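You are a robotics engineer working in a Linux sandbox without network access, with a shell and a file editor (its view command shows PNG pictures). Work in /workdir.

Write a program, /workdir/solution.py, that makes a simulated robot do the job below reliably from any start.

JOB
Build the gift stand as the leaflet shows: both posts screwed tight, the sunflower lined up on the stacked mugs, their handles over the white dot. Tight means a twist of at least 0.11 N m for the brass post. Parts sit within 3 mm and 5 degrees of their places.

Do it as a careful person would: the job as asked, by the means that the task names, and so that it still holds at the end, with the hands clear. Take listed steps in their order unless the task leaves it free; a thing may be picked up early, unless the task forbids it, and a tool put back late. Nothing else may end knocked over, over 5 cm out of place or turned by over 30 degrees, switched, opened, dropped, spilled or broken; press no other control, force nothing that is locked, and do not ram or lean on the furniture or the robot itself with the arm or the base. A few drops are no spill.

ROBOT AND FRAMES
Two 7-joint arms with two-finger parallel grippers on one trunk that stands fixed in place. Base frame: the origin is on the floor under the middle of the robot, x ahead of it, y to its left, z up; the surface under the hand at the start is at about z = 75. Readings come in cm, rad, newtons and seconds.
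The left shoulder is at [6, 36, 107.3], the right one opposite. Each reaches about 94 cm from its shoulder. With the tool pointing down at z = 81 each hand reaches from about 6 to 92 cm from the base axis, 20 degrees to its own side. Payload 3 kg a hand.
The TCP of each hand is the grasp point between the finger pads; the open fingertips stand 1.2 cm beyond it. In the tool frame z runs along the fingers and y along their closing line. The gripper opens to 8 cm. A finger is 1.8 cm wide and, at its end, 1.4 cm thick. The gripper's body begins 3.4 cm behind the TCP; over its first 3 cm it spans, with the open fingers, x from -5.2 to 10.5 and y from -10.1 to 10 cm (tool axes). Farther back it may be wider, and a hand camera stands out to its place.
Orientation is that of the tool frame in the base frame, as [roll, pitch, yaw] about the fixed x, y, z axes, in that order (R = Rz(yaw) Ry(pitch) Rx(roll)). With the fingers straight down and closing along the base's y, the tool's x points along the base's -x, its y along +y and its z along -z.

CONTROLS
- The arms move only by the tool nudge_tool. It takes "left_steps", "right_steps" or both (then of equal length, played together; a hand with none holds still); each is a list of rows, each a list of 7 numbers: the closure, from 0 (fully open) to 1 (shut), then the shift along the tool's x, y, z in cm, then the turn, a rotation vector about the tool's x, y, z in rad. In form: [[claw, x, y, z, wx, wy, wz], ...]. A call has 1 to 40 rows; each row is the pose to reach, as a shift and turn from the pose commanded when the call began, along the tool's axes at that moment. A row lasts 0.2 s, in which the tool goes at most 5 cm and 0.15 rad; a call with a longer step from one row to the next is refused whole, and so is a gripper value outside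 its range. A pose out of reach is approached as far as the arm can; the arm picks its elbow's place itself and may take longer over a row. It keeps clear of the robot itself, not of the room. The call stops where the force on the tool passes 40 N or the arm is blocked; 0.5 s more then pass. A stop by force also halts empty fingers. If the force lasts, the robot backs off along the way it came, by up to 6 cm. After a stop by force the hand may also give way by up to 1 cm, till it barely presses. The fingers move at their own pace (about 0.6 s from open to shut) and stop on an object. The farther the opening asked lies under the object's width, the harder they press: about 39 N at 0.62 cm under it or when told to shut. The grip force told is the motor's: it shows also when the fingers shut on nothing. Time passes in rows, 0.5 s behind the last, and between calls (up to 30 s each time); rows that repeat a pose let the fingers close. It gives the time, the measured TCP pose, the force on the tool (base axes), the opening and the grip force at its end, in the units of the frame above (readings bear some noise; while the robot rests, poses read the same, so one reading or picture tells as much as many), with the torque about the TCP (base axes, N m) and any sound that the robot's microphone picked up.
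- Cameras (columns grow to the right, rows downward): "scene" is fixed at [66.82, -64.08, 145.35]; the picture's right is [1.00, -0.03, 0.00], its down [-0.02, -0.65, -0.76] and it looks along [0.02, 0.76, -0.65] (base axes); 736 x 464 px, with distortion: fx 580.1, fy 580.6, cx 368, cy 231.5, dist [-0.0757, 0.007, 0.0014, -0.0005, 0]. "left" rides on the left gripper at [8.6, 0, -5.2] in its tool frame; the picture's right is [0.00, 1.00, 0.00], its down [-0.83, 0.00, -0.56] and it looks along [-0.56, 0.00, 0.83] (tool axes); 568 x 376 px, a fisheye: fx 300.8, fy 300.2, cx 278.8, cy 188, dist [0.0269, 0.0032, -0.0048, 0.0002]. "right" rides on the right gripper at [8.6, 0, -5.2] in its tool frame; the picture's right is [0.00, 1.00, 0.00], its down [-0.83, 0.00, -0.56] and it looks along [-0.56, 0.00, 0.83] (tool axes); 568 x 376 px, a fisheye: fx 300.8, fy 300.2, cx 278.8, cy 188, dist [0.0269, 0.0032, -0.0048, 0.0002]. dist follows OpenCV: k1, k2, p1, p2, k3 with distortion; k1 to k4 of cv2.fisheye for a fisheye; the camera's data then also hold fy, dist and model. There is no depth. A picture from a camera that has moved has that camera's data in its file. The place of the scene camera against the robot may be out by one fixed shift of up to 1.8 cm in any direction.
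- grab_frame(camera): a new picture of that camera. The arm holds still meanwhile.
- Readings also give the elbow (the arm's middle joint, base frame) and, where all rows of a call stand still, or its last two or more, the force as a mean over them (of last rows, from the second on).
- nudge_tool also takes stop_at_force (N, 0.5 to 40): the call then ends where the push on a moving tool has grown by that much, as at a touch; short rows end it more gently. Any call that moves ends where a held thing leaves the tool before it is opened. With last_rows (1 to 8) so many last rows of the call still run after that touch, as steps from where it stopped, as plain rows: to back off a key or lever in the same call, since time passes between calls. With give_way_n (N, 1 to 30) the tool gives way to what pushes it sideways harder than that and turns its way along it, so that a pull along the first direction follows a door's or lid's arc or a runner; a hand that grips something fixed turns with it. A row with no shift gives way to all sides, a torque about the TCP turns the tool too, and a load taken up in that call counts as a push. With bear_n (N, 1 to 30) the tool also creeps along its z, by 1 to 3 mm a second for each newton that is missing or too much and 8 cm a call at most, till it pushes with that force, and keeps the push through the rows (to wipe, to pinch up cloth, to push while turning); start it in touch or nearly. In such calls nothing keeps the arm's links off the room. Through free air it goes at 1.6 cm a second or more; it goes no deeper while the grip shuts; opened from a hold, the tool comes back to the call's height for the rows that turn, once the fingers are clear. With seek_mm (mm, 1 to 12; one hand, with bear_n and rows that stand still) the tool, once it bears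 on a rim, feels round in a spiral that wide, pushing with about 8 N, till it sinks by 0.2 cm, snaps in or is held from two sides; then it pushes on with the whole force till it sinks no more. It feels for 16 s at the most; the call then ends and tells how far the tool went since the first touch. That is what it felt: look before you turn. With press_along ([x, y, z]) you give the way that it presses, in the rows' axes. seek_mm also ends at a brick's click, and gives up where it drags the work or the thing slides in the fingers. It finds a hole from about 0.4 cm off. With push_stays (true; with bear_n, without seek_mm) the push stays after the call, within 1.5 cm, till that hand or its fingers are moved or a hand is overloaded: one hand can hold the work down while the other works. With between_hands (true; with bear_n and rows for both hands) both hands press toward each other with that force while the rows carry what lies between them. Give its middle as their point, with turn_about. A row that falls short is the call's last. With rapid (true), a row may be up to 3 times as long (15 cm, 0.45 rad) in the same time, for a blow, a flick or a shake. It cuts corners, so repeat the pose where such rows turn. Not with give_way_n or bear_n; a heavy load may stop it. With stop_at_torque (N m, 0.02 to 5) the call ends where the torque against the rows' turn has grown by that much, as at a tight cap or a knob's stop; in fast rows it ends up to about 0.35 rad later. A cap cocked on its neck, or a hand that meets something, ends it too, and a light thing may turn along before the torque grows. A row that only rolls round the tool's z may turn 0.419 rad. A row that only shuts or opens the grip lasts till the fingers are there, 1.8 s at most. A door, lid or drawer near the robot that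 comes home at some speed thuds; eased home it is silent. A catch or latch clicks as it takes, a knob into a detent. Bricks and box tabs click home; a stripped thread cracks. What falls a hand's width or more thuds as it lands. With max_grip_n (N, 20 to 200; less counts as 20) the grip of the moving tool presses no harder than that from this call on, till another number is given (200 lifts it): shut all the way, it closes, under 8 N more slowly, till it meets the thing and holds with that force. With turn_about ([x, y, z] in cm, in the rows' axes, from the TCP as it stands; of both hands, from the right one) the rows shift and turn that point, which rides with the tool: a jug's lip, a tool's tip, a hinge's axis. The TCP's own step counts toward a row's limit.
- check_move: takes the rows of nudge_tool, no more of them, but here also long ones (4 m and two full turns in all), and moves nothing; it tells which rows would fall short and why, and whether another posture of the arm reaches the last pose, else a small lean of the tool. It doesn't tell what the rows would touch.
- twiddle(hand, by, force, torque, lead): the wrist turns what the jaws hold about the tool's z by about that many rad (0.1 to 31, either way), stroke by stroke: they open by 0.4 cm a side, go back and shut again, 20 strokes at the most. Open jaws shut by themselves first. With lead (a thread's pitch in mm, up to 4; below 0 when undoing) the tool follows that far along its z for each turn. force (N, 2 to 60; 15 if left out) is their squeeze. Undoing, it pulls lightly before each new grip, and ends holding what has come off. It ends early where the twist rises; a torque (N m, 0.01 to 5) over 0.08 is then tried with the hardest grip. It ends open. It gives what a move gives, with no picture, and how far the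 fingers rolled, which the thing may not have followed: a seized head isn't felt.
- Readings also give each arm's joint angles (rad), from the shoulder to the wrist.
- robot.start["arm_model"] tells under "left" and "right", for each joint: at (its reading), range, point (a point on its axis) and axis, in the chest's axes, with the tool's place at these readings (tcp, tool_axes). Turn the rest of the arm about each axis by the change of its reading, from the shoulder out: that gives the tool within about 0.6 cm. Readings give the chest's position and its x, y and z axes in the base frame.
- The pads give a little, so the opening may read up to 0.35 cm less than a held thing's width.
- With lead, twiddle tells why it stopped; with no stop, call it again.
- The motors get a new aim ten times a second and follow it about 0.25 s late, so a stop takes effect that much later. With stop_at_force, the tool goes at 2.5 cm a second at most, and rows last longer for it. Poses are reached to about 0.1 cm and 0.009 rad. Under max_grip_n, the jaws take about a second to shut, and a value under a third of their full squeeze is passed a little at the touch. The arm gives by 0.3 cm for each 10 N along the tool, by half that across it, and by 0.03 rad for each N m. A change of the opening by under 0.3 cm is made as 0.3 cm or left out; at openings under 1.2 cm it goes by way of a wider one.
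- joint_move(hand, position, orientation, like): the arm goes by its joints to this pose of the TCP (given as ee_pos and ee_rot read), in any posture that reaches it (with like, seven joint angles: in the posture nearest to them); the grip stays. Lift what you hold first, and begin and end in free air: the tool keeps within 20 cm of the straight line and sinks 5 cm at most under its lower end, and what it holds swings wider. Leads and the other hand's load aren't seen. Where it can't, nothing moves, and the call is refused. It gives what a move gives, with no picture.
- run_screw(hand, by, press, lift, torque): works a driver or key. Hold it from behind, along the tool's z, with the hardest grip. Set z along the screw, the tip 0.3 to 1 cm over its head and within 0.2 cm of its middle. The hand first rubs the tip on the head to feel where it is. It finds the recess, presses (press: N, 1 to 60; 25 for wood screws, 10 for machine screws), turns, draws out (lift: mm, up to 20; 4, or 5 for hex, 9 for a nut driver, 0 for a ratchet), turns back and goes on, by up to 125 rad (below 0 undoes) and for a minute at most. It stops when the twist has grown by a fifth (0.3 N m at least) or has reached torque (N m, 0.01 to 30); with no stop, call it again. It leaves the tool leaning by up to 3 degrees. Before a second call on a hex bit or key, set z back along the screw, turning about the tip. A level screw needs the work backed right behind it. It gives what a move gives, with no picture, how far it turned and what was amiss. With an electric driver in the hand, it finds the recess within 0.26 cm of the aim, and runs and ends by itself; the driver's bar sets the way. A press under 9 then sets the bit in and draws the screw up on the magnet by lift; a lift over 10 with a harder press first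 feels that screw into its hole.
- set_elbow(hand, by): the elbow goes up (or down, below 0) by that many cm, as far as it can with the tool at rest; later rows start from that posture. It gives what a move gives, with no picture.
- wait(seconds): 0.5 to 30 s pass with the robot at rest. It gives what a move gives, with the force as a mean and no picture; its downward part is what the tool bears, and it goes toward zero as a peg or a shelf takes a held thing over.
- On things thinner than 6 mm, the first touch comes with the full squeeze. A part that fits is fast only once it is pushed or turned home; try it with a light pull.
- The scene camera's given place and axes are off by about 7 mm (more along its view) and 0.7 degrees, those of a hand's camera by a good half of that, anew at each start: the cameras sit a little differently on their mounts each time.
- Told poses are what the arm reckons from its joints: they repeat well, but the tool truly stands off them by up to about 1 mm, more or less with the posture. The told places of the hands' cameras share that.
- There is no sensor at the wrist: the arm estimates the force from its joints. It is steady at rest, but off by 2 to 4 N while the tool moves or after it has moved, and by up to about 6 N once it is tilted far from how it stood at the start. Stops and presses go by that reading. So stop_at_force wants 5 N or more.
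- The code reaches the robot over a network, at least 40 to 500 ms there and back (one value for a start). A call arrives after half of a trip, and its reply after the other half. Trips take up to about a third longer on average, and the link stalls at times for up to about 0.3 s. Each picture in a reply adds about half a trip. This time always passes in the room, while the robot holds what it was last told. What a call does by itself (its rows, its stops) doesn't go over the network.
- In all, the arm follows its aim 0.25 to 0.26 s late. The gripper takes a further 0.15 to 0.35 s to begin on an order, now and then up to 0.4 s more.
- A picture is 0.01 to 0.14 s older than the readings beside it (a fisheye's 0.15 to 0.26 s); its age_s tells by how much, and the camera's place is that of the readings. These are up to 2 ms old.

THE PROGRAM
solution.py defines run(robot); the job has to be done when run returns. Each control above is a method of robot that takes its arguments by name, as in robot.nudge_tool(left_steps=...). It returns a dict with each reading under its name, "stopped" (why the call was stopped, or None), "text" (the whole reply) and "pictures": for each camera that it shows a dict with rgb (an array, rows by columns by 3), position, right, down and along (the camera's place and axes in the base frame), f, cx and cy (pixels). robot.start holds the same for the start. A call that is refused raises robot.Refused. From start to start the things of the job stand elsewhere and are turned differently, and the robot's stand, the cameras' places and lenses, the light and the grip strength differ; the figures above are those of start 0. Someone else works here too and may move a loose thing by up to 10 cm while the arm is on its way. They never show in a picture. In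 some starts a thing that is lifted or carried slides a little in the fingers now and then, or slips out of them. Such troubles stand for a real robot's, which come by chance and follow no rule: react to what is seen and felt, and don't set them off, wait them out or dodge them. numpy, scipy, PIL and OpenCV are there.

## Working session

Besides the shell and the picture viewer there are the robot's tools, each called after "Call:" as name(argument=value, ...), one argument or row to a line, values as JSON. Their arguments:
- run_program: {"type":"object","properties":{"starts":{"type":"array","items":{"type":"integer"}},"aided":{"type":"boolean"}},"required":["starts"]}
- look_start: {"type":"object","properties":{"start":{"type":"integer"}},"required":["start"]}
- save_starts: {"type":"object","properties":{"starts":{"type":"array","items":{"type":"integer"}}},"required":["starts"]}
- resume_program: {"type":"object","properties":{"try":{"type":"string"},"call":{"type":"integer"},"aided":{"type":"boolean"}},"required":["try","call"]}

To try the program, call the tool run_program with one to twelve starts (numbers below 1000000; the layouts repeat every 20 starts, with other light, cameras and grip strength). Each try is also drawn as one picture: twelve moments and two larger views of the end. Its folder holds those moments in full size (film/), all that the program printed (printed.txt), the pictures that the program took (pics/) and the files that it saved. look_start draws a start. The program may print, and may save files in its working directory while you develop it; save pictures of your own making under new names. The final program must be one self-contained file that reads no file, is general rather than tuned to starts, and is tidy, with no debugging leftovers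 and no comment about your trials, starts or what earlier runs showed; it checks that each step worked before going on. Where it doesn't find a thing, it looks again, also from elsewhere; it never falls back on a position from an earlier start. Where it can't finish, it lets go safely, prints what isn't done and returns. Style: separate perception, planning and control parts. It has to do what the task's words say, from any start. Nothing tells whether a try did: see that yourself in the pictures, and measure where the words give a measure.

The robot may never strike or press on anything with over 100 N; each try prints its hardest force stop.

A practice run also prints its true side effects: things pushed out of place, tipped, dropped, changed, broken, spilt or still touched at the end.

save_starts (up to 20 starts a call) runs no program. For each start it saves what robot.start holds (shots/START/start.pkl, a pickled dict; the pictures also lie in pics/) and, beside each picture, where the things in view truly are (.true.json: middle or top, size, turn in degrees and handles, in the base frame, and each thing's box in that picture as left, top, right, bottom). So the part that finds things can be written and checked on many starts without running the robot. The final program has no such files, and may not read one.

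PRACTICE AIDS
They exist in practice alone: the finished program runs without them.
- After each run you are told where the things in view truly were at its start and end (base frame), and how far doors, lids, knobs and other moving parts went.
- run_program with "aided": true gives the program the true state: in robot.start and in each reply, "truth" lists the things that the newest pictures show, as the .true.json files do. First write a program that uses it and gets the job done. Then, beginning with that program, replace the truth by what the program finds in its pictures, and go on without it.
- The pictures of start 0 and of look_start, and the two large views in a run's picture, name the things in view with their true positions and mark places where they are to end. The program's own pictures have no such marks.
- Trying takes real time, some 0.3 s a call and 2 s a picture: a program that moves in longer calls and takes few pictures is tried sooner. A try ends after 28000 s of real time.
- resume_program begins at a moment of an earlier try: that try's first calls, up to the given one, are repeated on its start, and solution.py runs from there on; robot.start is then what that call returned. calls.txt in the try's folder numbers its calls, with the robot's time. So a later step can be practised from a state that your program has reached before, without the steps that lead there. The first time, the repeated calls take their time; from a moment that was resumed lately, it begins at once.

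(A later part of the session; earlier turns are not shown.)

Call:
run_program(
  starts=[43,46,49,51,52,53,74,65,77,78,67,68],
  aided=true,
)

```text
start 43: the program ran to its end; ended at 489 s after 252 calls; force stops 0; side effects: none; picture: runs/031_start43/film.png
truly, at the start (base frame, cm): green stacking mug middle [75.9, 22.4, 77.5], turned 163.0 degrees; teal stacking mug middle [61.6, 16.0, 77.5], turned -158.0 degrees; blue stacking mug middle [94.0, 27.4, 77.5], turned -17.0 degrees; orange stacking mug middle [63.9, 24.9, 77.5], turned 178.0 degrees; bamboo bar middle [71.5, 3.5, 76.8], turned -90.0 degrees; sunflower coaster middle [63.2, 0.9, 78.9], turned 90.0 degrees; mocha spoon middle [64.9, -17.0, 80.6], turned -90.0 degrees; sunflower coaster middle [63.2, -2.4, 78.9], turned 90.0 degrees; mocha spoon middle [68.2, -17.0, 80.6], turned -90.0 degrees; sunflower coaster middle [63.2, -5.6, 78.9], turned -90.0 degrees; mocha spoon middle [71.5, -17.0, 80.6], turned -90.0 degrees; sunflower coaster middle [63.2, -8.9, 78.9], turned -90.0 degrees; mocha spoon middle [74.8, -17.0, 80.6], turned -90.0 degrees; brass post middle [81.8, -17.0, 85.7], turned -90.0 degrees; brass post middle [88.6, -17.0, 85.7], turned -90.0 degrees; tape spool middle [61.7, -55.0, 77.1], turned -90.0 degrees
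truly, at the end (base frame, cm): green stacking mug middle [75.9, 22.4, 77.5], turned 163.0 degrees; teal stacking mug middle [61.6, 16.0, 77.5], turned -158.0 degrees; blue stacking mug middle [94.0, 27.4, 77.5], turned -17.0 degrees; orange stacking mug middle [63.8, 25.0, 77.5], turned 178.0 degrees; bamboo bar middle [71.7, 6.4, 76.8], turned -90.0 degrees; sunflower coaster middle [20.4, 5.8, 4.8], turned -87.0 degrees; mocha spoon middle [64.9, -17.0, 80.6], turned -90.0 degrees; sunflower coaster middle [80.3, 11.1, 79.3], turned 90.0 degrees; mocha spoon middle [68.2, -17.2, 80.6], turned -104.0 degrees; sunflower coaster middle [80.4, -4.0, 79.3], turned -90.0 degrees; mocha spoon middle [83.6, -8.7, 77.4], turned -22.0 degrees; sunflower coaster middle [80.2, -7.0, 79.3], turned -90.0 degrees; mocha spoon middle [74.8, -17.0, 80.6], turned -90.0 degrees; brass post middle [81.8, -17.0, 85.7], turned -90.0 degrees; brass post middle [78.0, -12.3, 85.3], turned -90.0 degrees; tape spool middle [61.7, -41.0, 77.1], turned -90.0 degrees
Not done: post 1, post 2, green mug, teal mug, blue mug, orange mug, coaster 4, bar, spoon 1, spoon 2, spoon 3, spoon 4.
calls 252 time 488.5 cpu 206

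start 46: the program ran to its end; ended at 569 s after 252 calls; force stops 0; side effects: none; picture: runs/031_start46/film.png
truly, at the start (base frame, cm): green stacking mug middle [71.8, 23.8, 77.5], turned -54.0 degrees; teal stacking mug middle [62.0, 9.1, 77.5], turned 123.0 degrees; blue stacking mug middle [93.3, 16.6, 77.5], turned 86.0 degrees; orange stacking mug middle [59.8, 22.1, 77.5], turned 44.0 degrees; bamboo bar middle [71.5, 3.2, 76.8], turned -89.0 degrees; sunflower coaster middle [63.2, 0.9, 78.9], turned 90.0 degrees; mocha spoon middle [64.9, -17.0, 80.6], turned -90.0 degrees; sunflower coaster middle [63.2, -2.4, 78.9], turned 90.0 degrees; mocha spoon middle [68.2, -17.0, 80.6], turned -90.0 degrees; sunflower coaster middle [63.2, -5.7, 78.9], turned 90.0 degrees; mocha spoon middle [71.5, -17.0, 80.6], turned -90.0 degrees; sunflower coaster middle [63.2, -9.0, 78.9], turned 90.0 degrees; mocha spoon middle [74.8, -17.0, 80.6], turned -90.0 degrees; brass post middle [81.8, -17.0, 85.7], turned -90.0 degrees; brass post middle [88.6, -17.0, 85.7], turned -90.0 degrees; cream tape roll middle [64.2, -30.7, 75.9], turned -90.0 degrees
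truly, at the end (base frame, cm): green stacking mug middle [71.8, 23.8, 77.5], turned -54.0 degrees; teal stacking mug middle [62.0, 9.1, 77.5], turned 123.0 degrees; blue stacking mug middle [83.4, 16.7, 79.5], turned 85.0 degrees; orange stacking mug middle [59.8, 22.1, 77.5], turned 44.0 degrees; bamboo bar middle [71.8, 6.2, 76.8], turned -90.0 degrees; sunflower coaster middle [63.1, 1.3, 78.9], turned -90.0 degrees; mocha spoon middle [77.6, -11.2, 75.6], turned -106.0 degrees; sunflower coaster middle [80.3, 11.3, 79.3], turned -90.0 degrees; mocha spoon middle [68.2, -17.0, 80.6], turned -90.0 degrees; sunflower coaster middle [80.2, -3.9, 79.3], turned -90.0 degrees; mocha spoon middle [71.5, -17.0, 80.6], turned -90.0 degrees; sunflower coaster middle [80.3, -7.3, 79.3], turned 90.0 degrees; mocha spoon middle [76.8, -17.3, 75.5], turned 5.0 degrees; brass post middle [71.9, -6.1, 77.9], turned -147.0 degrees; brass post middle [88.6, -17.0, 85.7], turned -90.0 degrees; tape spool middle [61.7, -41.0, 77.1], turned -90.0 degrees
#100 MISHAP the coaster 2 sits off its place
Not done: post 1, post 2, green mug, teal mug, blue mug, orange mug, coaster 4, bar, spoon 1, spoon 2, spoon 3, spoon 4.
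calls 252 time 568.2 cpu 193

start 49: the program ran to its end; ended at 490 s after 247 calls; force stops 0; side effects: none; picture: runs/031_start49/film.png
truly, at the start (base frame, cm): green stacking mug middle [76.6, 22.9, 77.5], turned 171.0 degrees; teal stacking mug middle [63.7, 14.8, 77.5], turned 0.0 degrees; blue stacking mug middle [93.3, 24.3, 77.5], turned -154.0 degrees; orange stacking mug middle [65.5, 24.2, 77.5], turned 24.0 degrees; bamboo bar middle [71.5, 3.5, 76.8], turned -90.0 degrees; sunflower coaster middle [63.2, 0.9, 78.9], turned 90.0 degrees; mocha spoon middle [64.9, -17.0, 80.6], turned -90.0 degrees; sunflower coaster middle [63.2, -2.4, 78.9], turned 90.0 degrees; mocha spoon middle [68.2, -17.0, 80.6], turned -90.0 degrees; sunflower coaster middle [63.2, -5.6, 78.9], turned -90.0 degrees; mocha spoon middle [71.5, -17.0, 80.6], turned -90.0 degrees; sunflower coaster middle [63.2, -8.9, 78.9], turned -90.0 degrees; mocha spoon middle [74.8, -17.0, 80.6], turned -90.0 degrees; brass post middle [81.8, -17.0, 85.7], turned -90.0 degrees; brass post middle [88.6, -17.0, 85.7], turned -90.0 degrees; cream tape roll middle [64.2, -30.7, 75.9], turned -90.0 degrees
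truly, at the end (base frame, cm): green stacking mug middle [77.1, 21.1, 77.5], turned 171.0 degrees; teal stacking mug middle [63.7, 14.8, 77.5], turned 0.0 degrees; blue stacking mug middle [93.3, 24.3, 77.5], turned -154.0 degrees; orange stacking mug middle [65.5, 24.2, 77.5], turned 24.0 degrees; bamboo bar middle [72.9, 5.7, 76.8], turned -90.0 degrees; sunflower coaster middle [81.0, 7.4, 77.2], turned 180.0 degrees; mocha spoon middle [64.6, -17.1, 80.6], turned -69.0 degrees; sunflower coaster middle [80.3, 11.4, 79.3], turned -90.0 degrees; mocha spoon middle [68.2, -17.0, 80.6], turned -90.0 degrees; sunflower coaster middle [80.3, -3.9, 79.3], turned -90.0 degrees; mocha spoon middle [79.1, -12.4, 75.7], turned -71.0 degrees; sunflower coaster middle [80.3, -7.3, 79.3], turned 90.0 degrees; mocha spoon middle [74.8, -17.0, 80.6], turned -90.0 degrees; brass post middle [81.8, -17.0, 85.7], turned -90.0 degrees; brass post middle [88.5, -16.9, 85.7], turned -90.0 degrees; tape spool middle [61.7, -41.0, 77.1], turned -90.0 degrees
#206 MISHAP the post 2 slipped out of the fingers
Not done: post 1, post 2, green mug, teal mug, blue mug, orange mug, coaster 4, bar, spoon 1, spoon 2, spoon 3, spoon 4.
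calls 247 time 490.0 cpu 193

start 51: the program ran to its end; ended at 500 s after 250 calls; force stops 0; side effects: none; picture: runs/031_start51/film.png
truly, at the start (base frame, cm): green stacking mug middle [77.7, 34.4, 77.5], turned -50.0 degrees; teal stacking mug middle [64.2, 21.9, 77.5], turned 115.0 degrees; blue stacking mug middle [93.6, 34.7, 77.5], turned -178.0 degrees; orange stacking mug middle [64.5, 32.9, 77.5], turned -58.0 degrees; bamboo bar middle [71.6, 13.2, 76.8], turned -93.0 degrees; sunflower coaster middle [63.2, 10.9, 78.9], turned 90.0 degrees; mocha spoon middle [64.9, -7.0, 80.6], turned -90.0 degrees; sunflower coaster middle [63.2, 7.6, 78.9], turned 90.0 degrees; mocha spoon middle [68.2, -7.0, 80.6], turned -90.0 degrees; sunflower coaster middle [63.2, 4.3, 78.9], turned 90.0 degrees; mocha spoon middle [71.5, -7.0, 80.6], turned -90.0 degrees; sunflower coaster middle [63.2, 1.0, 78.9], turned 90.0 degrees; mocha spoon middle [74.8, -7.0, 80.6], turned -90.0 degrees; brass post middle [81.8, -7.0, 85.7], turned -90.0 degrees; brass post middle [88.6, -7.0, 85.7], turned -90.0 degrees; cream tape roll middle [64.2, -20.7, 75.9], turned -90.0 degrees
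truly, at the end (base frame, cm): green stacking mug middle [77.7, 34.4, 77.5], turned -50.0 degrees; teal stacking mug middle [64.2, 22.0, 77.5], turned 115.0 degrees; blue stacking mug middle [84.0, 33.6, 77.5], turned -178.0 degrees; orange stacking mug middle [64.5, 32.9, 77.5], turned -58.0 degrees; bamboo bar middle [71.5, 13.2, 76.8], turned -93.0 degrees; sunflower coaster middle [66.4, 15.5, 77.0], turned -89.0 degrees; mocha spoon middle [64.9, -7.0, 80.6], turned -90.0 degrees; sunflower coaster middle [80.3, 6.2, 79.3], turned -90.0 degrees; mocha spoon middle [79.8, -3.0, 75.6], turned -94.0 degrees; sunflower coaster middle [80.2, 4.5, 79.6], turned -90.0 degrees; mocha spoon middle [85.1, -0.8, 78.2], turned -178.0 degrees; sunflower coaster middle [80.3, 21.2, 79.3], turned -90.0 degrees; mocha spoon middle [74.8, -7.0, 80.6], turned -90.0 degrees; brass post middle [81.8, -7.0, 85.7], turned -90.0 degrees; brass post middle [87.7, -4.9, 79.5], turned -180.0 degrees; tape spool middle [61.7, -38.0, 77.1], turned -90.0 degrees
Not done: post 1, post 2, green mug, teal mug, blue mug, orange mug, coaster 4, bar, spoon 1, spoon 2, spoon 3, spoon 4.
calls 250 time 499.3 cpu 179

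start 52: the program ran to its end; ended at 460 s after 250 calls; force stops 0; side effects: none; picture: runs/031_start52/film.png
truly, at the start (base frame, cm): green stacking mug middle [72.0, 26.8, 77.5], turned -92.0 degrees; teal stacking mug middle [64.8, 16.9, 77.5], turned -84.0 degrees; blue stacking mug middle [85.3, 23.8, 77.5], turned -166.0 degrees; orange stacking mug middle [63.9, 26.9, 77.5], turned -83.0 degrees; bamboo bar middle [71.7, 1.9, 76.8], turned -88.0 degrees; sunflower coaster middle [63.2, 0.9, 78.9], turned 90.0 degrees; mocha spoon middle [64.9, -17.0, 80.6], turned -90.0 degrees; sunflower coaster middle [63.2, -2.4, 78.9], turned 90.0 degrees; mocha spoon middle [68.2, -17.0, 80.6], turned -90.0 degrees; sunflower coaster middle [63.2, -5.7, 78.9], turned 90.0 degrees; mocha spoon middle [71.5, -17.0, 80.6], turned -90.0 degrees; sunflower coaster middle [63.2, -9.0, 78.9], turned 90.0 degrees; mocha spoon middle [74.8, -17.0, 80.6], turned -90.0 degrees; brass post middle [81.8, -17.0, 85.7], turned -90.0 degrees; brass post middle [88.6, -17.0, 85.7], turned -90.0 degrees; cream tape roll middle [64.2, -30.7, 75.9], turned -90.0 degrees
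truly, at the end (base frame, cm): green stacking mug middle [72.4, 26.5, 77.5], turned -92.0 degrees; teal stacking mug middle [64.8, 16.9, 77.5], turned -84.0 degrees; blue stacking mug middle [85.3, 23.8, 77.5], turned -166.0 degrees; orange stacking mug middle [63.9, 26.9, 77.5], turned -83.0 degrees; bamboo bar middle [71.6, 1.8, 76.8], turned -88.0 degrees; sunflower coaster middle [80.7, 7.4, 77.2], turned 180.0 degrees; mocha spoon middle [64.6, -17.1, 80.6], turned -74.0 degrees; sunflower coaster middle [80.3, 11.4, 79.3], turned -90.0 degrees; mocha spoon middle [68.2, -17.0, 80.6], turned -90.0 degrees; sunflower coaster middle [80.2, -3.9, 79.3], turned -90.0 degrees; mocha spoon middle [71.5, -17.0, 80.6], turned -90.0 degrees; sunflower coaster middle [80.3, -6.8, 79.3], turned -90.0 degrees; mocha spoon middle [79.7, -11.1, 75.6], turned 84.0 degrees; brass post middle [78.3, -12.8, 85.3], turned -90.0 degrees; brass post middle [88.6, -17.0, 85.7], turned -90.0 degrees; tape spool middle [61.7, -41.0, 77.1], turned -90.0 degrees
Not done: post 1, post 2, green mug, teal mug, blue mug, orange mug, coaster 4, bar, spoon 1, spoon 2, spoon 3, spoon 4.
calls 250 time 460.1 cpu 181

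start 53: the program ran to its end; ended at 453 s after 242 calls; force stops 0; side effects: none; picture: runs/031_start53/film.png
truly, at the start (base frame, cm): green stacking mug middle [80.7, 28.2, 77.5], turned -111.0 degrees; teal stacking mug middle [60.1, 15.0, 77.5], turned 42.0 degrees; blue stacking mug middle [91.7, 27.6, 77.5], turned 33.0 degrees; orange stacking mug middle [70.4, 27.6, 77.5], turned -77.0 degrees; bamboo bar middle [71.5, 8.5, 76.8], turned -90.0 degrees; sunflower coaster middle [63.2, 5.9, 78.9], turned 90.0 degrees; mocha spoon middle [64.9, -12.0, 80.6], turned -90.0 degrees; sunflower coaster middle [63.2, 2.6, 78.9], turned 90.0 degrees; mocha spoon middle [68.2, -12.0, 80.6], turned -90.0 degrees; sunflower coaster middle [63.2, -0.7, 78.9], turned 90.0 degrees; mocha spoon middle [71.5, -12.0, 80.6], turned -90.0 degrees; sunflower coaster middle [63.2, -3.9, 78.9], turned -90.0 degrees; mocha spoon middle [74.8, -12.0, 80.6], turned -90.0 degrees; brass post middle [81.8, -12.0, 85.7], turned -90.0 degrees; brass post middle [88.6, -12.0, 85.7], turned -90.0 degrees; cream tape roll middle [64.2, -25.7, 75.9], turned -90.0 degrees
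truly, at the end (base frame, cm): green stacking mug middle [76.5, 30.5, 77.5], turned -108.0 degrees; teal stacking mug middle [60.1, 15.0, 77.5], turned 42.0 degrees; blue stacking mug middle [91.7, 27.6, 77.5], turned 33.0 degrees; orange stacking mug middle [70.4, 27.6, 77.5], turned -77.0 degrees; bamboo bar middle [73.5, 10.2, 76.8], turned -90.0 degrees; sunflower coaster middle [80.3, 1.1, 79.3], turned -90.0 degrees; mocha spoon middle [64.9, -12.0, 80.6], turned -90.0 degrees; sunflower coaster middle [63.2, 3.0, 78.9], turned -90.0 degrees; mocha spoon middle [68.2, -12.0, 80.6], turned -90.0 degrees; sunflower coaster middle [80.4, -1.8, 79.3], turned -90.0 degrees; mocha spoon middle [81.8, -5.2, 75.6], turned -89.0 degrees; sunflower coaster middle [80.3, 16.3, 79.3], turned -90.0 degrees; mocha spoon middle [85.2, -8.6, 75.6], turned 91.0 degrees; brass post middle [68.7, 1.1, 76.0], turned -178.0 degrees; brass post middle [88.6, -12.0, 85.7], turned -90.0 degrees; tape spool middle [61.7, -43.0, 77.1], turned -90.0 degrees
#188 MISHAP the green mug is not where it was
Not done: post 1, post 2, green mug, teal mug, blue mug, orange mug, coaster 3, bar, spoon 1, spoon 2, spoon 3, spoon 4.
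calls 242 time 453.0 cpu 192

start 74: the program ran to its end; ended at 455 s after 249 calls; force stops 0; side effects: none; picture: runs/031_start74/film.png
truly, at the start (base frame, cm): green stacking mug middle [81.4, 29.3, 77.5], turned 99.0 degrees; teal stacking mug middle [60.8, 13.7, 77.5], turned -9.0 degrees; blue stacking mug middle [93.4, 27.8, 77.5], turned 40.0 degrees; orange stacking mug middle [70.1, 29.5, 77.5], turned -33.0 degrees; bamboo bar middle [71.5, 8.5, 76.8], turned -90.0 degrees; sunflower coaster middle [63.2, 5.9, 78.9], turned 90.0 degrees; mocha spoon middle [64.9, -12.0, 80.6], turned -90.0 degrees; sunflower coaster middle [63.2, 2.6, 78.9], turned 90.0 degrees; mocha spoon middle [68.2, -12.0, 80.6], turned -90.0 degrees; sunflower coaster middle [63.2, -0.7, 78.9], turned 90.0 degrees; mocha spoon middle [71.5, -12.0, 80.6], turned -90.0 degrees; sunflower coaster middle [63.2, -3.9, 78.9], turned -90.0 degrees; mocha spoon middle [74.8, -12.0, 80.6], turned -90.0 degrees; brass post middle [81.8, -12.0, 85.7], turned -90.0 degrees; brass post middle [88.6, -12.0, 85.7], turned -90.0 degrees; cream tape roll middle [64.2, -25.7, 75.9], turned -90.0 degrees
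truly, at the end (base frame, cm): green stacking mug middle [81.4, 29.3, 77.5], turned 99.0 degrees; teal stacking mug middle [60.6, 13.7, 77.5], turned -7.0 degrees; blue stacking mug middle [93.4, 27.8, 77.5], turned 40.0 degrees; orange stacking mug middle [70.1, 29.5, 77.5], turned -33.0 degrees; bamboo bar middle [77.0, 8.5, 83.4], turned -90.0 degrees; sunflower coaster middle [80.3, -1.8, 79.3], turned -90.0 degrees; mocha spoon middle [64.9, -12.0, 80.6], turned -90.0 degrees; sunflower coaster middle [80.4, 11.7, 77.2], turned -179.0 degrees; mocha spoon middle [68.2, -12.0, 80.6], turned -90.0 degrees; sunflower coaster middle [80.3, 16.1, 79.3], turned 89.0 degrees; mocha spoon middle [81.1, -6.0, 75.6], turned -89.0 degrees; sunflower coaster middle [80.3, 0.9, 79.3], turned -79.0 degrees; mocha spoon middle [81.2, -7.9, 75.6], turned 76.0 degrees; brass post middle [81.8, -12.0, 85.7], turned -90.0 degrees; brass post middle [88.6, -12.0, 85.7], turned -91.0 degrees; tape spool middle [61.7, -43.0, 77.1], turned -90.0 degrees
Not done: post 1, post 2, green mug, teal mug, blue mug, orange mug, coaster 3, bar, spoon 1, spoon 2, spoon 3, spoon 4.
calls 249 time 454.8 cpu 189

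start 65: the program ran to its end; ended at 695 s after 338 calls; force stops 0; side effects: none; picture: runs/031_start65/film.png
truly, at the start (base frame, cm): green stacking mug middle [74.7, 22.0, 77.5], turned -155.0 degrees; teal stacking mug middle [59.9, 8.4, 77.5], turned 14.0 degrees; blue stacking mug middle [90.9, 24.3, 77.5], turned 165.0 degrees; orange stacking mug middle [63.2, 19.2, 77.5], turned -67.0 degrees; bamboo bar middle [71.5, 3.5, 76.8], turned -90.0 degrees; sunflower coaster middle [63.2, 0.9, 78.9], turned 90.0 degrees; mocha spoon middle [64.9, -17.0, 80.6], turned -90.0 degrees; sunflower coaster middle [63.2, -2.4, 78.9], turned 90.0 degrees; mocha spoon middle [68.2, -17.0, 80.6], turned -90.0 degrees; sunflower coaster middle [63.2, -5.7, 78.9], turned 90.0 degrees; mocha spoon middle [71.5, -17.0, 80.6], turned -90.0 degrees; sunflower coaster middle [63.2, -8.9, 78.9], turned -90.0 degrees; mocha spoon middle [74.8, -17.0, 80.6], turned -90.0 degrees; brass post middle [81.8, -17.0, 85.7], turned -90.0 degrees; brass post middle [88.6, -17.0, 85.7], turned -90.0 degrees; cream tape roll middle [64.2, -30.7, 75.9], turned -90.0 degrees
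truly, at the end (base frame, cm): green stacking mug middle [74.7, 22.0, 77.5], turned -155.0 degrees; teal stacking mug middle [59.9, 8.4, 77.5], turned 14.0 degrees; blue stacking mug middle [90.9, 24.3, 77.5], turned 165.0 degrees; orange stacking mug middle [65.8, 25.7, 77.5], turned -63.0 degrees; bamboo bar middle [71.5, 3.5, 76.8], turned -90.0 degrees; sunflower coaster middle [63.2, 0.9, 78.9], turned 90.0 degrees; mocha spoon middle [64.9, -17.0, 80.6], turned -90.0 degrees; sunflower coaster middle [63.2, -2.4, 78.9], turned 90.0 degrees; mocha spoon middle [68.2, -17.0, 80.6], turned -90.0 degrees; sunflower coaster middle [80.3, 2.3, 77.2], turned 97.0 degrees; mocha spoon middle [71.2, -17.0, 80.6], turned -105.0 degrees; sunflower coaster middle [80.3, -7.3, 79.3], turned 90.0 degrees; mocha spoon middle [78.8, -18.9, 75.6], turned 21.0 degrees; brass post middle [80.2, -15.3, 89.3], turned -90.0 degrees; brass post middle [88.6, -17.0, 85.7], turned -90.0 degrees; tape spool middle [61.7, -41.0, 77.1], turned -90.0 degrees
#171 MISHAP the coaster 2 does not go into its seat
#213 MISHAP the left arm has no clear way
#284 MISHAP the orange mug is not where it was
Not done: post 1, post 2, green mug, teal mug, blue mug, orange mug, coaster 2, coaster 3, coaster 4, bar, spoon 1, spoon 2, spoon 3, spoon 4.
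calls 338 time 694.7 cpu 262

start 77: the program ran to its end; ended at 510 s after 250 calls; force stops 0; side effects: none; picture: runs/031_start77/film.png
truly, at the start (base frame, cm): green stacking mug middle [75.4, 24.5, 77.5], turned 7.0 degrees; teal stacking mug middle [62.4, 10.0, 77.5], turned -179.0 degrees; blue stacking mug middle [86.9, 24.8, 77.5], turned 2.0 degrees; orange stacking mug middle [64.8, 25.6, 77.5], turned -11.0 degrees; bamboo bar middle [71.5, 3.5, 76.8], turned -90.0 degrees; sunflower coaster middle [63.2, 0.9, 78.9], turned 90.0 degrees; mocha spoon middle [64.9, -17.0, 80.6], turned -90.0 degrees; sunflower coaster middle [63.2, -2.4, 78.9], turned 90.0 degrees; mocha spoon middle [68.2, -17.0, 80.6], turned -90.0 degrees; sunflower coaster middle [63.2, -5.7, 78.9], turned 90.0 degrees; mocha spoon middle [71.5, -17.0, 80.6], turned -90.0 degrees; sunflower coaster middle [63.2, -8.9, 78.9], turned -90.0 degrees; mocha spoon middle [74.8, -17.0, 80.6], turned -90.0 degrees; brass post middle [81.8, -17.0, 85.7], turned -90.0 degrees; brass post middle [88.6, -17.0, 85.7], turned -90.0 degrees; cream tape roll middle [64.2, -30.7, 75.9], turned -90.0 degrees
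truly, at the end (base frame, cm): green stacking mug middle [75.4, 24.5, 77.5], turned 7.0 degrees; teal stacking mug middle [62.4, 10.0, 77.5], turned -179.0 degrees; blue stacking mug middle [82.8, 20.6, 77.5], turned 1.0 degrees; orange stacking mug middle [64.8, 25.6, 77.5], turned -11.0 degrees; bamboo bar middle [70.9, 3.8, 76.8], turned -96.0 degrees; sunflower coaster middle [82.4, 2.2, 77.2], turned -176.0 degrees; mocha spoon middle [74.8, -5.4, 76.9], turned -158.0 degrees; sunflower coaster middle [80.3, 11.1, 79.3], turned 95.0 degrees; mocha spoon middle [68.2, -17.0, 80.6], turned -90.0 degrees; sunflower coaster middle [80.2, -3.8, 79.3], turned -90.0 degrees; mocha spoon middle [71.5, -17.0, 80.6], turned -90.0 degrees; sunflower coaster middle [80.2, -7.4, 79.3], turned 90.0 degrees; mocha spoon middle [82.0, -11.3, 75.6], turned -81.0 degrees; brass post middle [81.8, -17.0, 85.7], turned -90.0 degrees; brass post middle [88.6, -17.0, 85.7], turned -90.0 degrees; tape spool middle [61.7, -41.0, 77.1], turned -90.0 degrees
#100 MISHAP the coaster 2 sits off its place
Not done: post 1, post 2, green mug, teal mug, blue mug, orange mug, coaster 4, bar, spoon 1, spoon 2, spoon 3, spoon 4.
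calls 250 time 509.3 cpu 194

start 78: the program ran to its end; ended at 496 s after 251 calls; force stops 0; side effects: none; picture: runs/031_start78/film.png
truly, at the start (base frame, cm): green stacking mug middle [75.8, 23.8, 77.5], turned -46.0 degrees; teal stacking mug middle [63.8, 11.3, 77.5], turned -88.0 degrees; blue stacking mug middle [89.0, 24.3, 77.5], turned -171.0 degrees; orange stacking mug middle [63.4, 21.0, 77.5], turned -178.0 degrees; bamboo bar middle [71.7, 5.3, 76.8], turned -86.0 degrees; sunflower coaster middle [63.2, 0.9, 78.9], turned 90.0 degrees; mocha spoon middle [64.9, -17.0, 80.6], turned -90.0 degrees; sunflower coaster middle [63.2, -2.4, 78.9], turned 90.0 degrees; mocha spoon middle [68.2, -17.0, 80.6], turned -90.0 degrees; sunflower coaster middle [63.2, -5.7, 78.9], turned 90.0 degrees; mocha spoon middle [71.5, -17.0, 80.6], turned -90.0 degrees; sunflower coaster middle [63.2, -9.0, 78.9], turned 90.0 degrees; mocha spoon middle [74.8, -17.0, 80.6], turned -90.0 degrees; brass post middle [81.8, -17.0, 85.7], turned -90.0 degrees; brass post middle [88.6, -17.0, 85.7], turned -90.0 degrees; cream tape roll middle [64.2, -30.7, 75.9], turned -90.0 degrees
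truly, at the end (base frame, cm): green stacking mug middle [75.8, 23.8, 77.5], turned -46.0 degrees; teal stacking mug middle [63.9, 11.3, 77.5], turned -88.0 degrees; blue stacking mug middle [89.0, 24.3, 77.5], turned -171.0 degrees; orange stacking mug middle [63.4, 21.0, 77.5], turned -178.0 degrees; bamboo bar middle [72.7, 5.4, 76.8], turned -91.0 degrees; sunflower coaster middle [69.0, 6.4, 76.6], turned 93.0 degrees; mocha spoon middle [64.9, -17.0, 80.6], turned -90.0 degrees; sunflower coaster middle [80.3, 11.3, 79.3], turned -90.0 degrees; mocha spoon middle [80.5, -12.4, 75.6], turned -63.0 degrees; sunflower coaster middle [80.3, -3.9, 79.3], turned -90.0 degrees; mocha spoon middle [71.5, -17.0, 80.6], turned -90.0 degrees; sunflower coaster middle [80.3, -7.1, 79.3], turned -90.0 degrees; mocha spoon middle [74.8, -17.0, 80.6], turned -90.0 degrees; brass post middle [67.9, -7.3, 77.1], turned 52.0 degrees; brass post middle [88.6, -17.0, 85.7], turned -90.0 degrees; tape spool middle [61.7, -41.0, 77.1], turned -90.0 degrees
#59 MISHAP the left arm has no clear way
#67 MISHAP the left arm has no clear way
#166 MISHAP the spoon 1 lies otherwise than planned
#185 MISHAP the fingers met something on their way to the bar
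Not done: post 1, post 2, green mug, teal mug, blue mug, orange mug, coaster 4, bar, spoon 1, spoon 2, spoon 3, spoon 4.
calls 251 time 495.2 cpu 184

start 67: the program ran to its end; ended at 475 s after 244 calls; force stops 0; side effects: none; picture: runs/031_start67/film.png
truly, at the start (base frame, cm): green stacking mug middle [82.2, 33.3, 77.5], turned 89.0 degrees; teal stacking mug middle [62.9, 22.2, 77.5], turned -122.0 degrees; blue stacking mug middle [91.7, 33.7, 77.5], turned 157.0 degrees; orange stacking mug middle [67.2, 33.5, 77.5], turned -161.0 degrees; bamboo bar middle [71.5, 15.5, 76.8], turned -91.0 degrees; sunflower coaster middle [63.2, 10.9, 78.9], turned 90.0 degrees; mocha spoon middle [64.9, -7.0, 80.6], turned -90.0 degrees; sunflower coaster middle [63.2, 7.6, 78.9], turned 90.0 degrees; mocha spoon middle [68.2, -7.0, 80.6], turned -90.0 degrees; sunflower coaster middle [63.2, 4.3, 78.9], turned 90.0 degrees; mocha spoon middle [71.5, -7.0, 80.6], turned -90.0 degrees; sunflower coaster middle [63.2, 1.0, 78.9], turned 90.0 degrees; mocha spoon middle [74.8, -7.0, 80.6], turned -90.0 degrees; brass post middle [81.8, -7.0, 85.7], turned -90.0 degrees; brass post middle [88.6, -7.0, 85.7], turned -90.0 degrees; cream tape roll middle [64.2, -20.7, 75.9], turned -90.0 degrees
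truly, at the end (base frame, cm): green stacking mug middle [82.2, 33.3, 77.5], turned 89.0 degrees; teal stacking mug middle [62.9, 22.2, 77.5], turned -122.0 degrees; blue stacking mug middle [91.7, 33.7, 77.5], turned 157.0 degrees; orange stacking mug middle [67.1, 33.6, 77.5], turned -161.0 degrees; bamboo bar middle [71.4, 15.5, 76.8], turned -91.0 degrees; sunflower coaster middle [80.2, 6.1, 79.3], turned -90.0 degrees; mocha spoon middle [64.7, -7.0, 80.6], turned -89.0 degrees; sunflower coaster middle [66.6, 15.1, 76.1], turned -93.0 degrees; mocha spoon middle [68.2, -7.0, 80.6], turned -90.0 degrees; sunflower coaster middle [80.3, 3.1, 79.3], turned -90.0 degrees; mocha spoon middle [71.1, -7.1, 80.6], turned -105.0 degrees; sunflower coaster middle [80.3, 21.3, 79.3], turned -90.0 degrees; mocha spoon middle [74.8, -7.0, 80.6], turned -90.0 degrees; brass post middle [79.4, -3.2, 85.3], turned -90.0 degrees; brass post middle [88.6, -7.0, 85.7], turned -90.0 degrees; tape spool middle [61.7, -38.0, 77.1], turned -90.0 degrees
#164 MISHAP the spoon 1 slipped out of the fingers
Not done: post 1, post 2, green mug, teal mug, blue mug, orange mug, coaster 3, bar, spoon 1, spoon 2, spoon 3, spoon 4.
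calls 244 time 474.9 cpu 176

start 68: the program ran to its end; ended at 544 s after 250 calls; force stops 0; side effects: none; picture: runs/031_start68/film.png
truly, at the start (base frame, cm): green stacking mug middle [77.3, 30.6, 77.5], turned -71.0 degrees; teal stacking mug middle [61.4, 15.7, 77.5], turned -121.0 degrees; blue stacking mug middle [93.6, 24.5, 77.5], turned -96.0 degrees; orange stacking mug middle [63.2, 27.1, 77.5], turned -152.0 degrees; bamboo bar middle [71.1, 8.3, 76.8], turned -86.0 degrees; sunflower coaster middle [63.2, 5.9, 78.9], turned 90.0 degrees; mocha spoon middle [64.9, -12.0, 80.6], turned -90.0 degrees; sunflower coaster middle [63.2, 2.6, 78.9], turned 90.0 degrees; mocha spoon middle [68.2, -12.0, 80.6], turned -90.0 degrees; sunflower coaster middle [63.2, -0.7, 78.9], turned 90.0 degrees; mocha spoon middle [71.5, -12.0, 80.6], turned -90.0 degrees; sunflower coaster middle [63.2, -4.0, 78.9], turned 90.0 degrees; mocha spoon middle [74.8, -12.0, 80.6], turned -90.0 degrees; brass post middle [81.8, -12.0, 85.7], turned -90.0 degrees; brass post middle [88.6, -12.0, 85.7], turned -90.0 degrees; cream tape roll middle [64.2, -25.7, 75.9], turned -90.0 degrees
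truly, at the end (base frame, cm): green stacking mug middle [77.3, 30.6, 77.5], turned -71.0 degrees; teal stacking mug middle [61.4, 15.7, 77.5], turned -121.0 degrees; blue stacking mug middle [93.6, 24.5, 77.5], turned -96.0 degrees; orange stacking mug middle [63.2, 27.1, 77.5], turned -152.0 degrees; bamboo bar middle [72.8, 9.4, 77.2], turned -108.0 degrees; sunflower coaster middle [75.2, 7.3, 76.8], turned 90.0 degrees; mocha spoon middle [64.9, -12.0, 80.6], turned -90.0 degrees; sunflower coaster middle [80.4, 15.8, 79.3], turned 90.0 degrees; mocha spoon middle [70.6, -7.9, 75.6], turned -106.0 degrees; sunflower coaster middle [80.3, -1.8, 79.3], turned -90.0 degrees; mocha spoon middle [71.5, -12.0, 80.6], turned -90.0 degrees; sunflower coaster middle [80.3, 0.7, 79.3], turned 90.0 degrees; mocha spoon middle [80.6, -7.5, 75.6], turned 103.0 degrees; brass post middle [81.8, -12.0, 85.7], turned -90.0 degrees; brass post middle [83.0, -8.4, 85.3], turned -90.0 degrees; tape spool middle [61.7, -43.0, 77.1], turned -90.0 degrees
Not done: post 1, post 2, green mug, teal mug, blue mug, orange mug, coaster 4, bar, spoon 1, spoon 2, spoon 3, spoon 4.
calls 250 time 543.4 cpu 168
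```

```bash
cd /workdir; rm -rf runs/031*/pics; cat > /tmp/c.py <<'EOF'
import re,glob
for f in sorted(glob.glob('/workdir/runs/031*/log.txt'),key=lambda f:int(re.findall(r'start(\d+)',f)[0])):
    cur=None; s=re.findall(r'start(\d+)',f)[0]
    for l in open(f):
        w=l.split()
        if ' put coaster' in l: cur=dict(g=' '.join(w[5:9]),lean=re.findall(r'\[(.*?)\]',l)[0].split()[3],z=re.findall(r'\[(.*?)\]',l)[0].split()[2],n=0)
        elif cur and w[2]=='held': cur['held']=l.split('TRUE')[-1].split('tilt')[-1].split()[0]+'/'+re.findall(r'\[(.*?)\]',l)[0].split()[3]
        elif cur and w[2]=='lower': cur['n']+=1; cur['dz']=w[5]
        elif cur and w[2]=='contact': cur['F']=re.findall(r'\[(.*?)\]',l)[0].split()[1]
        elif cur and w[2]=='seated' and 'F' in cur:
            o=re.findall(r'\[(.*?)\]',l)[0].split()
            print(s,w[0],cur['g'],'lean',cur['lean'],'held',cur['held'],'n',cur['n'],'dz',cur['dz'],'F',cur['F'],'=> est',o[3],'dy',o[1],'true',int(l.split('tilt')[-1].split()[0])-90,w[5]); cur=None
EOF
./py /tmp/c.py
```

```text
43 #68 r az90 p2D w7.0 lean 1.96 held 92/1.51 n 1 dz 0.14 F 2.2 => est 3.2 dy -0.23 true 3 0.72
43 #101 l az-2 p45U w0.5 lean -2. held 88/-2.04 n 1 dz -0.11 F -0.2 => est -2.46 dy 0.12 true -2 0.64
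43 #131 l az-90 p12D w7.0 lean -2. held 88/-2.27 n 1 dz 0.04 F -2. => est -0.33 dy 0.07 true 0 0.74
46 #68 r az90 p2D w7.0 lean 1.96 held 92/1.24 n 1 dz 0.06 F 0.7 => est 2.42 dy -0.2 true 3 0.74
46 #100 l az-2 p45U w0.5 lean -2. held 88/-1.81 n 1 dz 0.10 F -1.8 => est -2.38 dy 0.28 true -4 0.70
46 #130 l az-90 p12D w7.0 lean -2. held 89/-2.06 n 1 dz 0.10 F -2.4 => est -2.4 dy 0.17 true -3 0.81
49 #68 r az90 p2D w7.0 lean 1.98 held 92/1.5 n 1 dz 0.13 F 0.6 => est 2.3 dy -0.2 true 3 0.72
49 #100 l az-3 p35U w0.5 lean -2. held 88/-2.29 n 1 dz 0.12 F -2.7 => est -3.44 dy 0.22 true -4 0.60
49 #130 l az-90 p12D w7.0 lean -2. held 88/-2.17 n 1 dz 0.10 F -3. => est -2.11 dy 0.15 true -2 0.77
51 #69 l az-90 p32D w7.0 lean -2.03 held 88/-1.91 n 1 dz 0.07 F -2. => est -2.19 dy 0.17 true -3 0.74
51 #99 l az-90 p22D w7.0 lean -2. held 88/-1.99 n 1 dz 0.09 F -2.3 => est -2.38 dy 0.15 true -3 0.70
51 #129 l az-90 p12D w7.0 lean -2. held 88/-2.37 n 1 dz 0.07 F -2.6 => est -1.83 dy 0.13 true -2 0.79
52 #68 r az90 p2D w7.0 lean 1.98 held 92/1.75 n 1 dz 0.05 F 1.9 => est 2.49 dy -0.2 true 3 0.73
52 #100 l az-2 p45U w0.5 lean -2. held 88/-1.88 n 1 dz 0.07 F -1.2 => est -3.1 dy 0.19 true -3 0.61
52 #130 l az-90 p12D w7.0 lean -2. held 88/-2.12 n 1 dz 0.09 F -1.3 => est -2.3 dy 0.16 true -3 0.76
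53 #69 l az-90 p32D w7.0 lean -2.02 held 88/-1.77 n 1 dz 0.08 F -1.5 => est -2.67 dy 0.19 true -3 0.70
53 #99 l az-90 p32D w7.0 lean -2. held 88/-2.14 n 1 dz 0.08 F -2.2 => est -2.77 dy 0.15 true -3 0.67
53 #129 l az-90 p12D w7.0 lean -2. held 87/-2.67 n 1 dz 0.11 F -2.2 => est -3.85 dy 0.21 true -4 0.75
65 #68 r az90 p1U w7.0 lean 1.48 held 91/1.05 n 1 dz 0.08 F 2.5 => est 2.7 dy -0.2 true 3 0.74
65 #194 l az1 p47U w0.5 lean 0.41 held 90/0. n 1 dz 0.06 F 0. => est -0.41 dy -0.01 true 0 0.78
65 #228 l az0 p35U w0.5 lean -0.03 held 90/-0.19 n 1 dz 0.05 F -0.1 => est -0.23 dy -0.01 true 0 0.75
67 #69 l az-90 p32D w7.0 lean -1.51 held 88/-1.62 n 1 dz 0.07 F -1.7 => est -2.02 dy 0.14 true -2 0.70
67 #99 l az-90 p21D w7.0 lean -1.5 held 88/-1.87 n 1 dz 0.10 F -4. => est -2.71 dy 0.14 true -3 0.67
67 #129 l az-90 p12D w7.0 lean -1.5 held 89/-1.98 n 1 dz 0.11 F -3.1 => est -2.5 dy 0.15 true -2 0.76
68 #69 l az-90 p42D w7.0 lean -1.53 held 88/-1.49 n 1 dz 0.09 F -3.9 => est -2.4 dy 0.17 true -3 0.74
68 #99 l az-90 p21D w7.0 lean -1.5 held 88/-1.92 n 1 dz 0.08 F -3. => est 2.59 dy -0.19 true 4 0.57
68 #129 l az-90 p12D w7.0 lean -1.5 held 89/-1.98 n 1 dz 0.09 F -5.5 => est -3.29 dy 0.18 true -3 0.79
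74 #69 l az-90 p32D w7.0 lean -1.51 held 88/-1.86 n 1 dz 0.08 F -3.6 => est -2.51 dy 0.18 true -3 0.73
74 #99 l az-90 p31D w7.0 lean -1.5 held 88/-1.72 n 1 dz 0.07 F -4. => est -2.05 dy 0.15 true -3 0.72
74 #129 l az-90 p12D w7.0 lean -1.5 held 89/-1.6 n 1 dz 0.13 F -3.1 => est -2.33 dy 0.15 true -2 0.77
77 #68 r az90 p1D w7.0 lean 1.48 held 91/1.1 n 1 dz 0.02 F 3.2 => est 2.15 dy -0.19 true 2 0.74
77 #100 l az-2 p35U w0.5 lean -1.5 held 89/-1.21 n 1 dz 0.09 F -2.2 => est -4.79 dy 0.23 true -5 0.61
77 #130 l az-90 p12D w7.0 lean -1.5 held 89/-1.6 n 1 dz 0.12 F -4.1 => est -0.93 dy 0.05 true 0 0.73
78 #85 r az90 p1D w7.0 lean 1.5 held 91/0.84 n 1 dz 0.14 F 2.6 => est 3.24 dy -0.22 true 4 0.72
78 #117 l az-2 p45U w0.5 lean -1.5 held 88/-1.47 n 1 dz 0.07 F -2.3 => est -3.44 dy 0.22 true -4 0.64
78 #147 l az-90 p12D w7.0 lean -1.5 held 89/-1.8 n 1 dz 0.04 F -1.7 => est -3.56 dy 0.2 true -4 0.74
```

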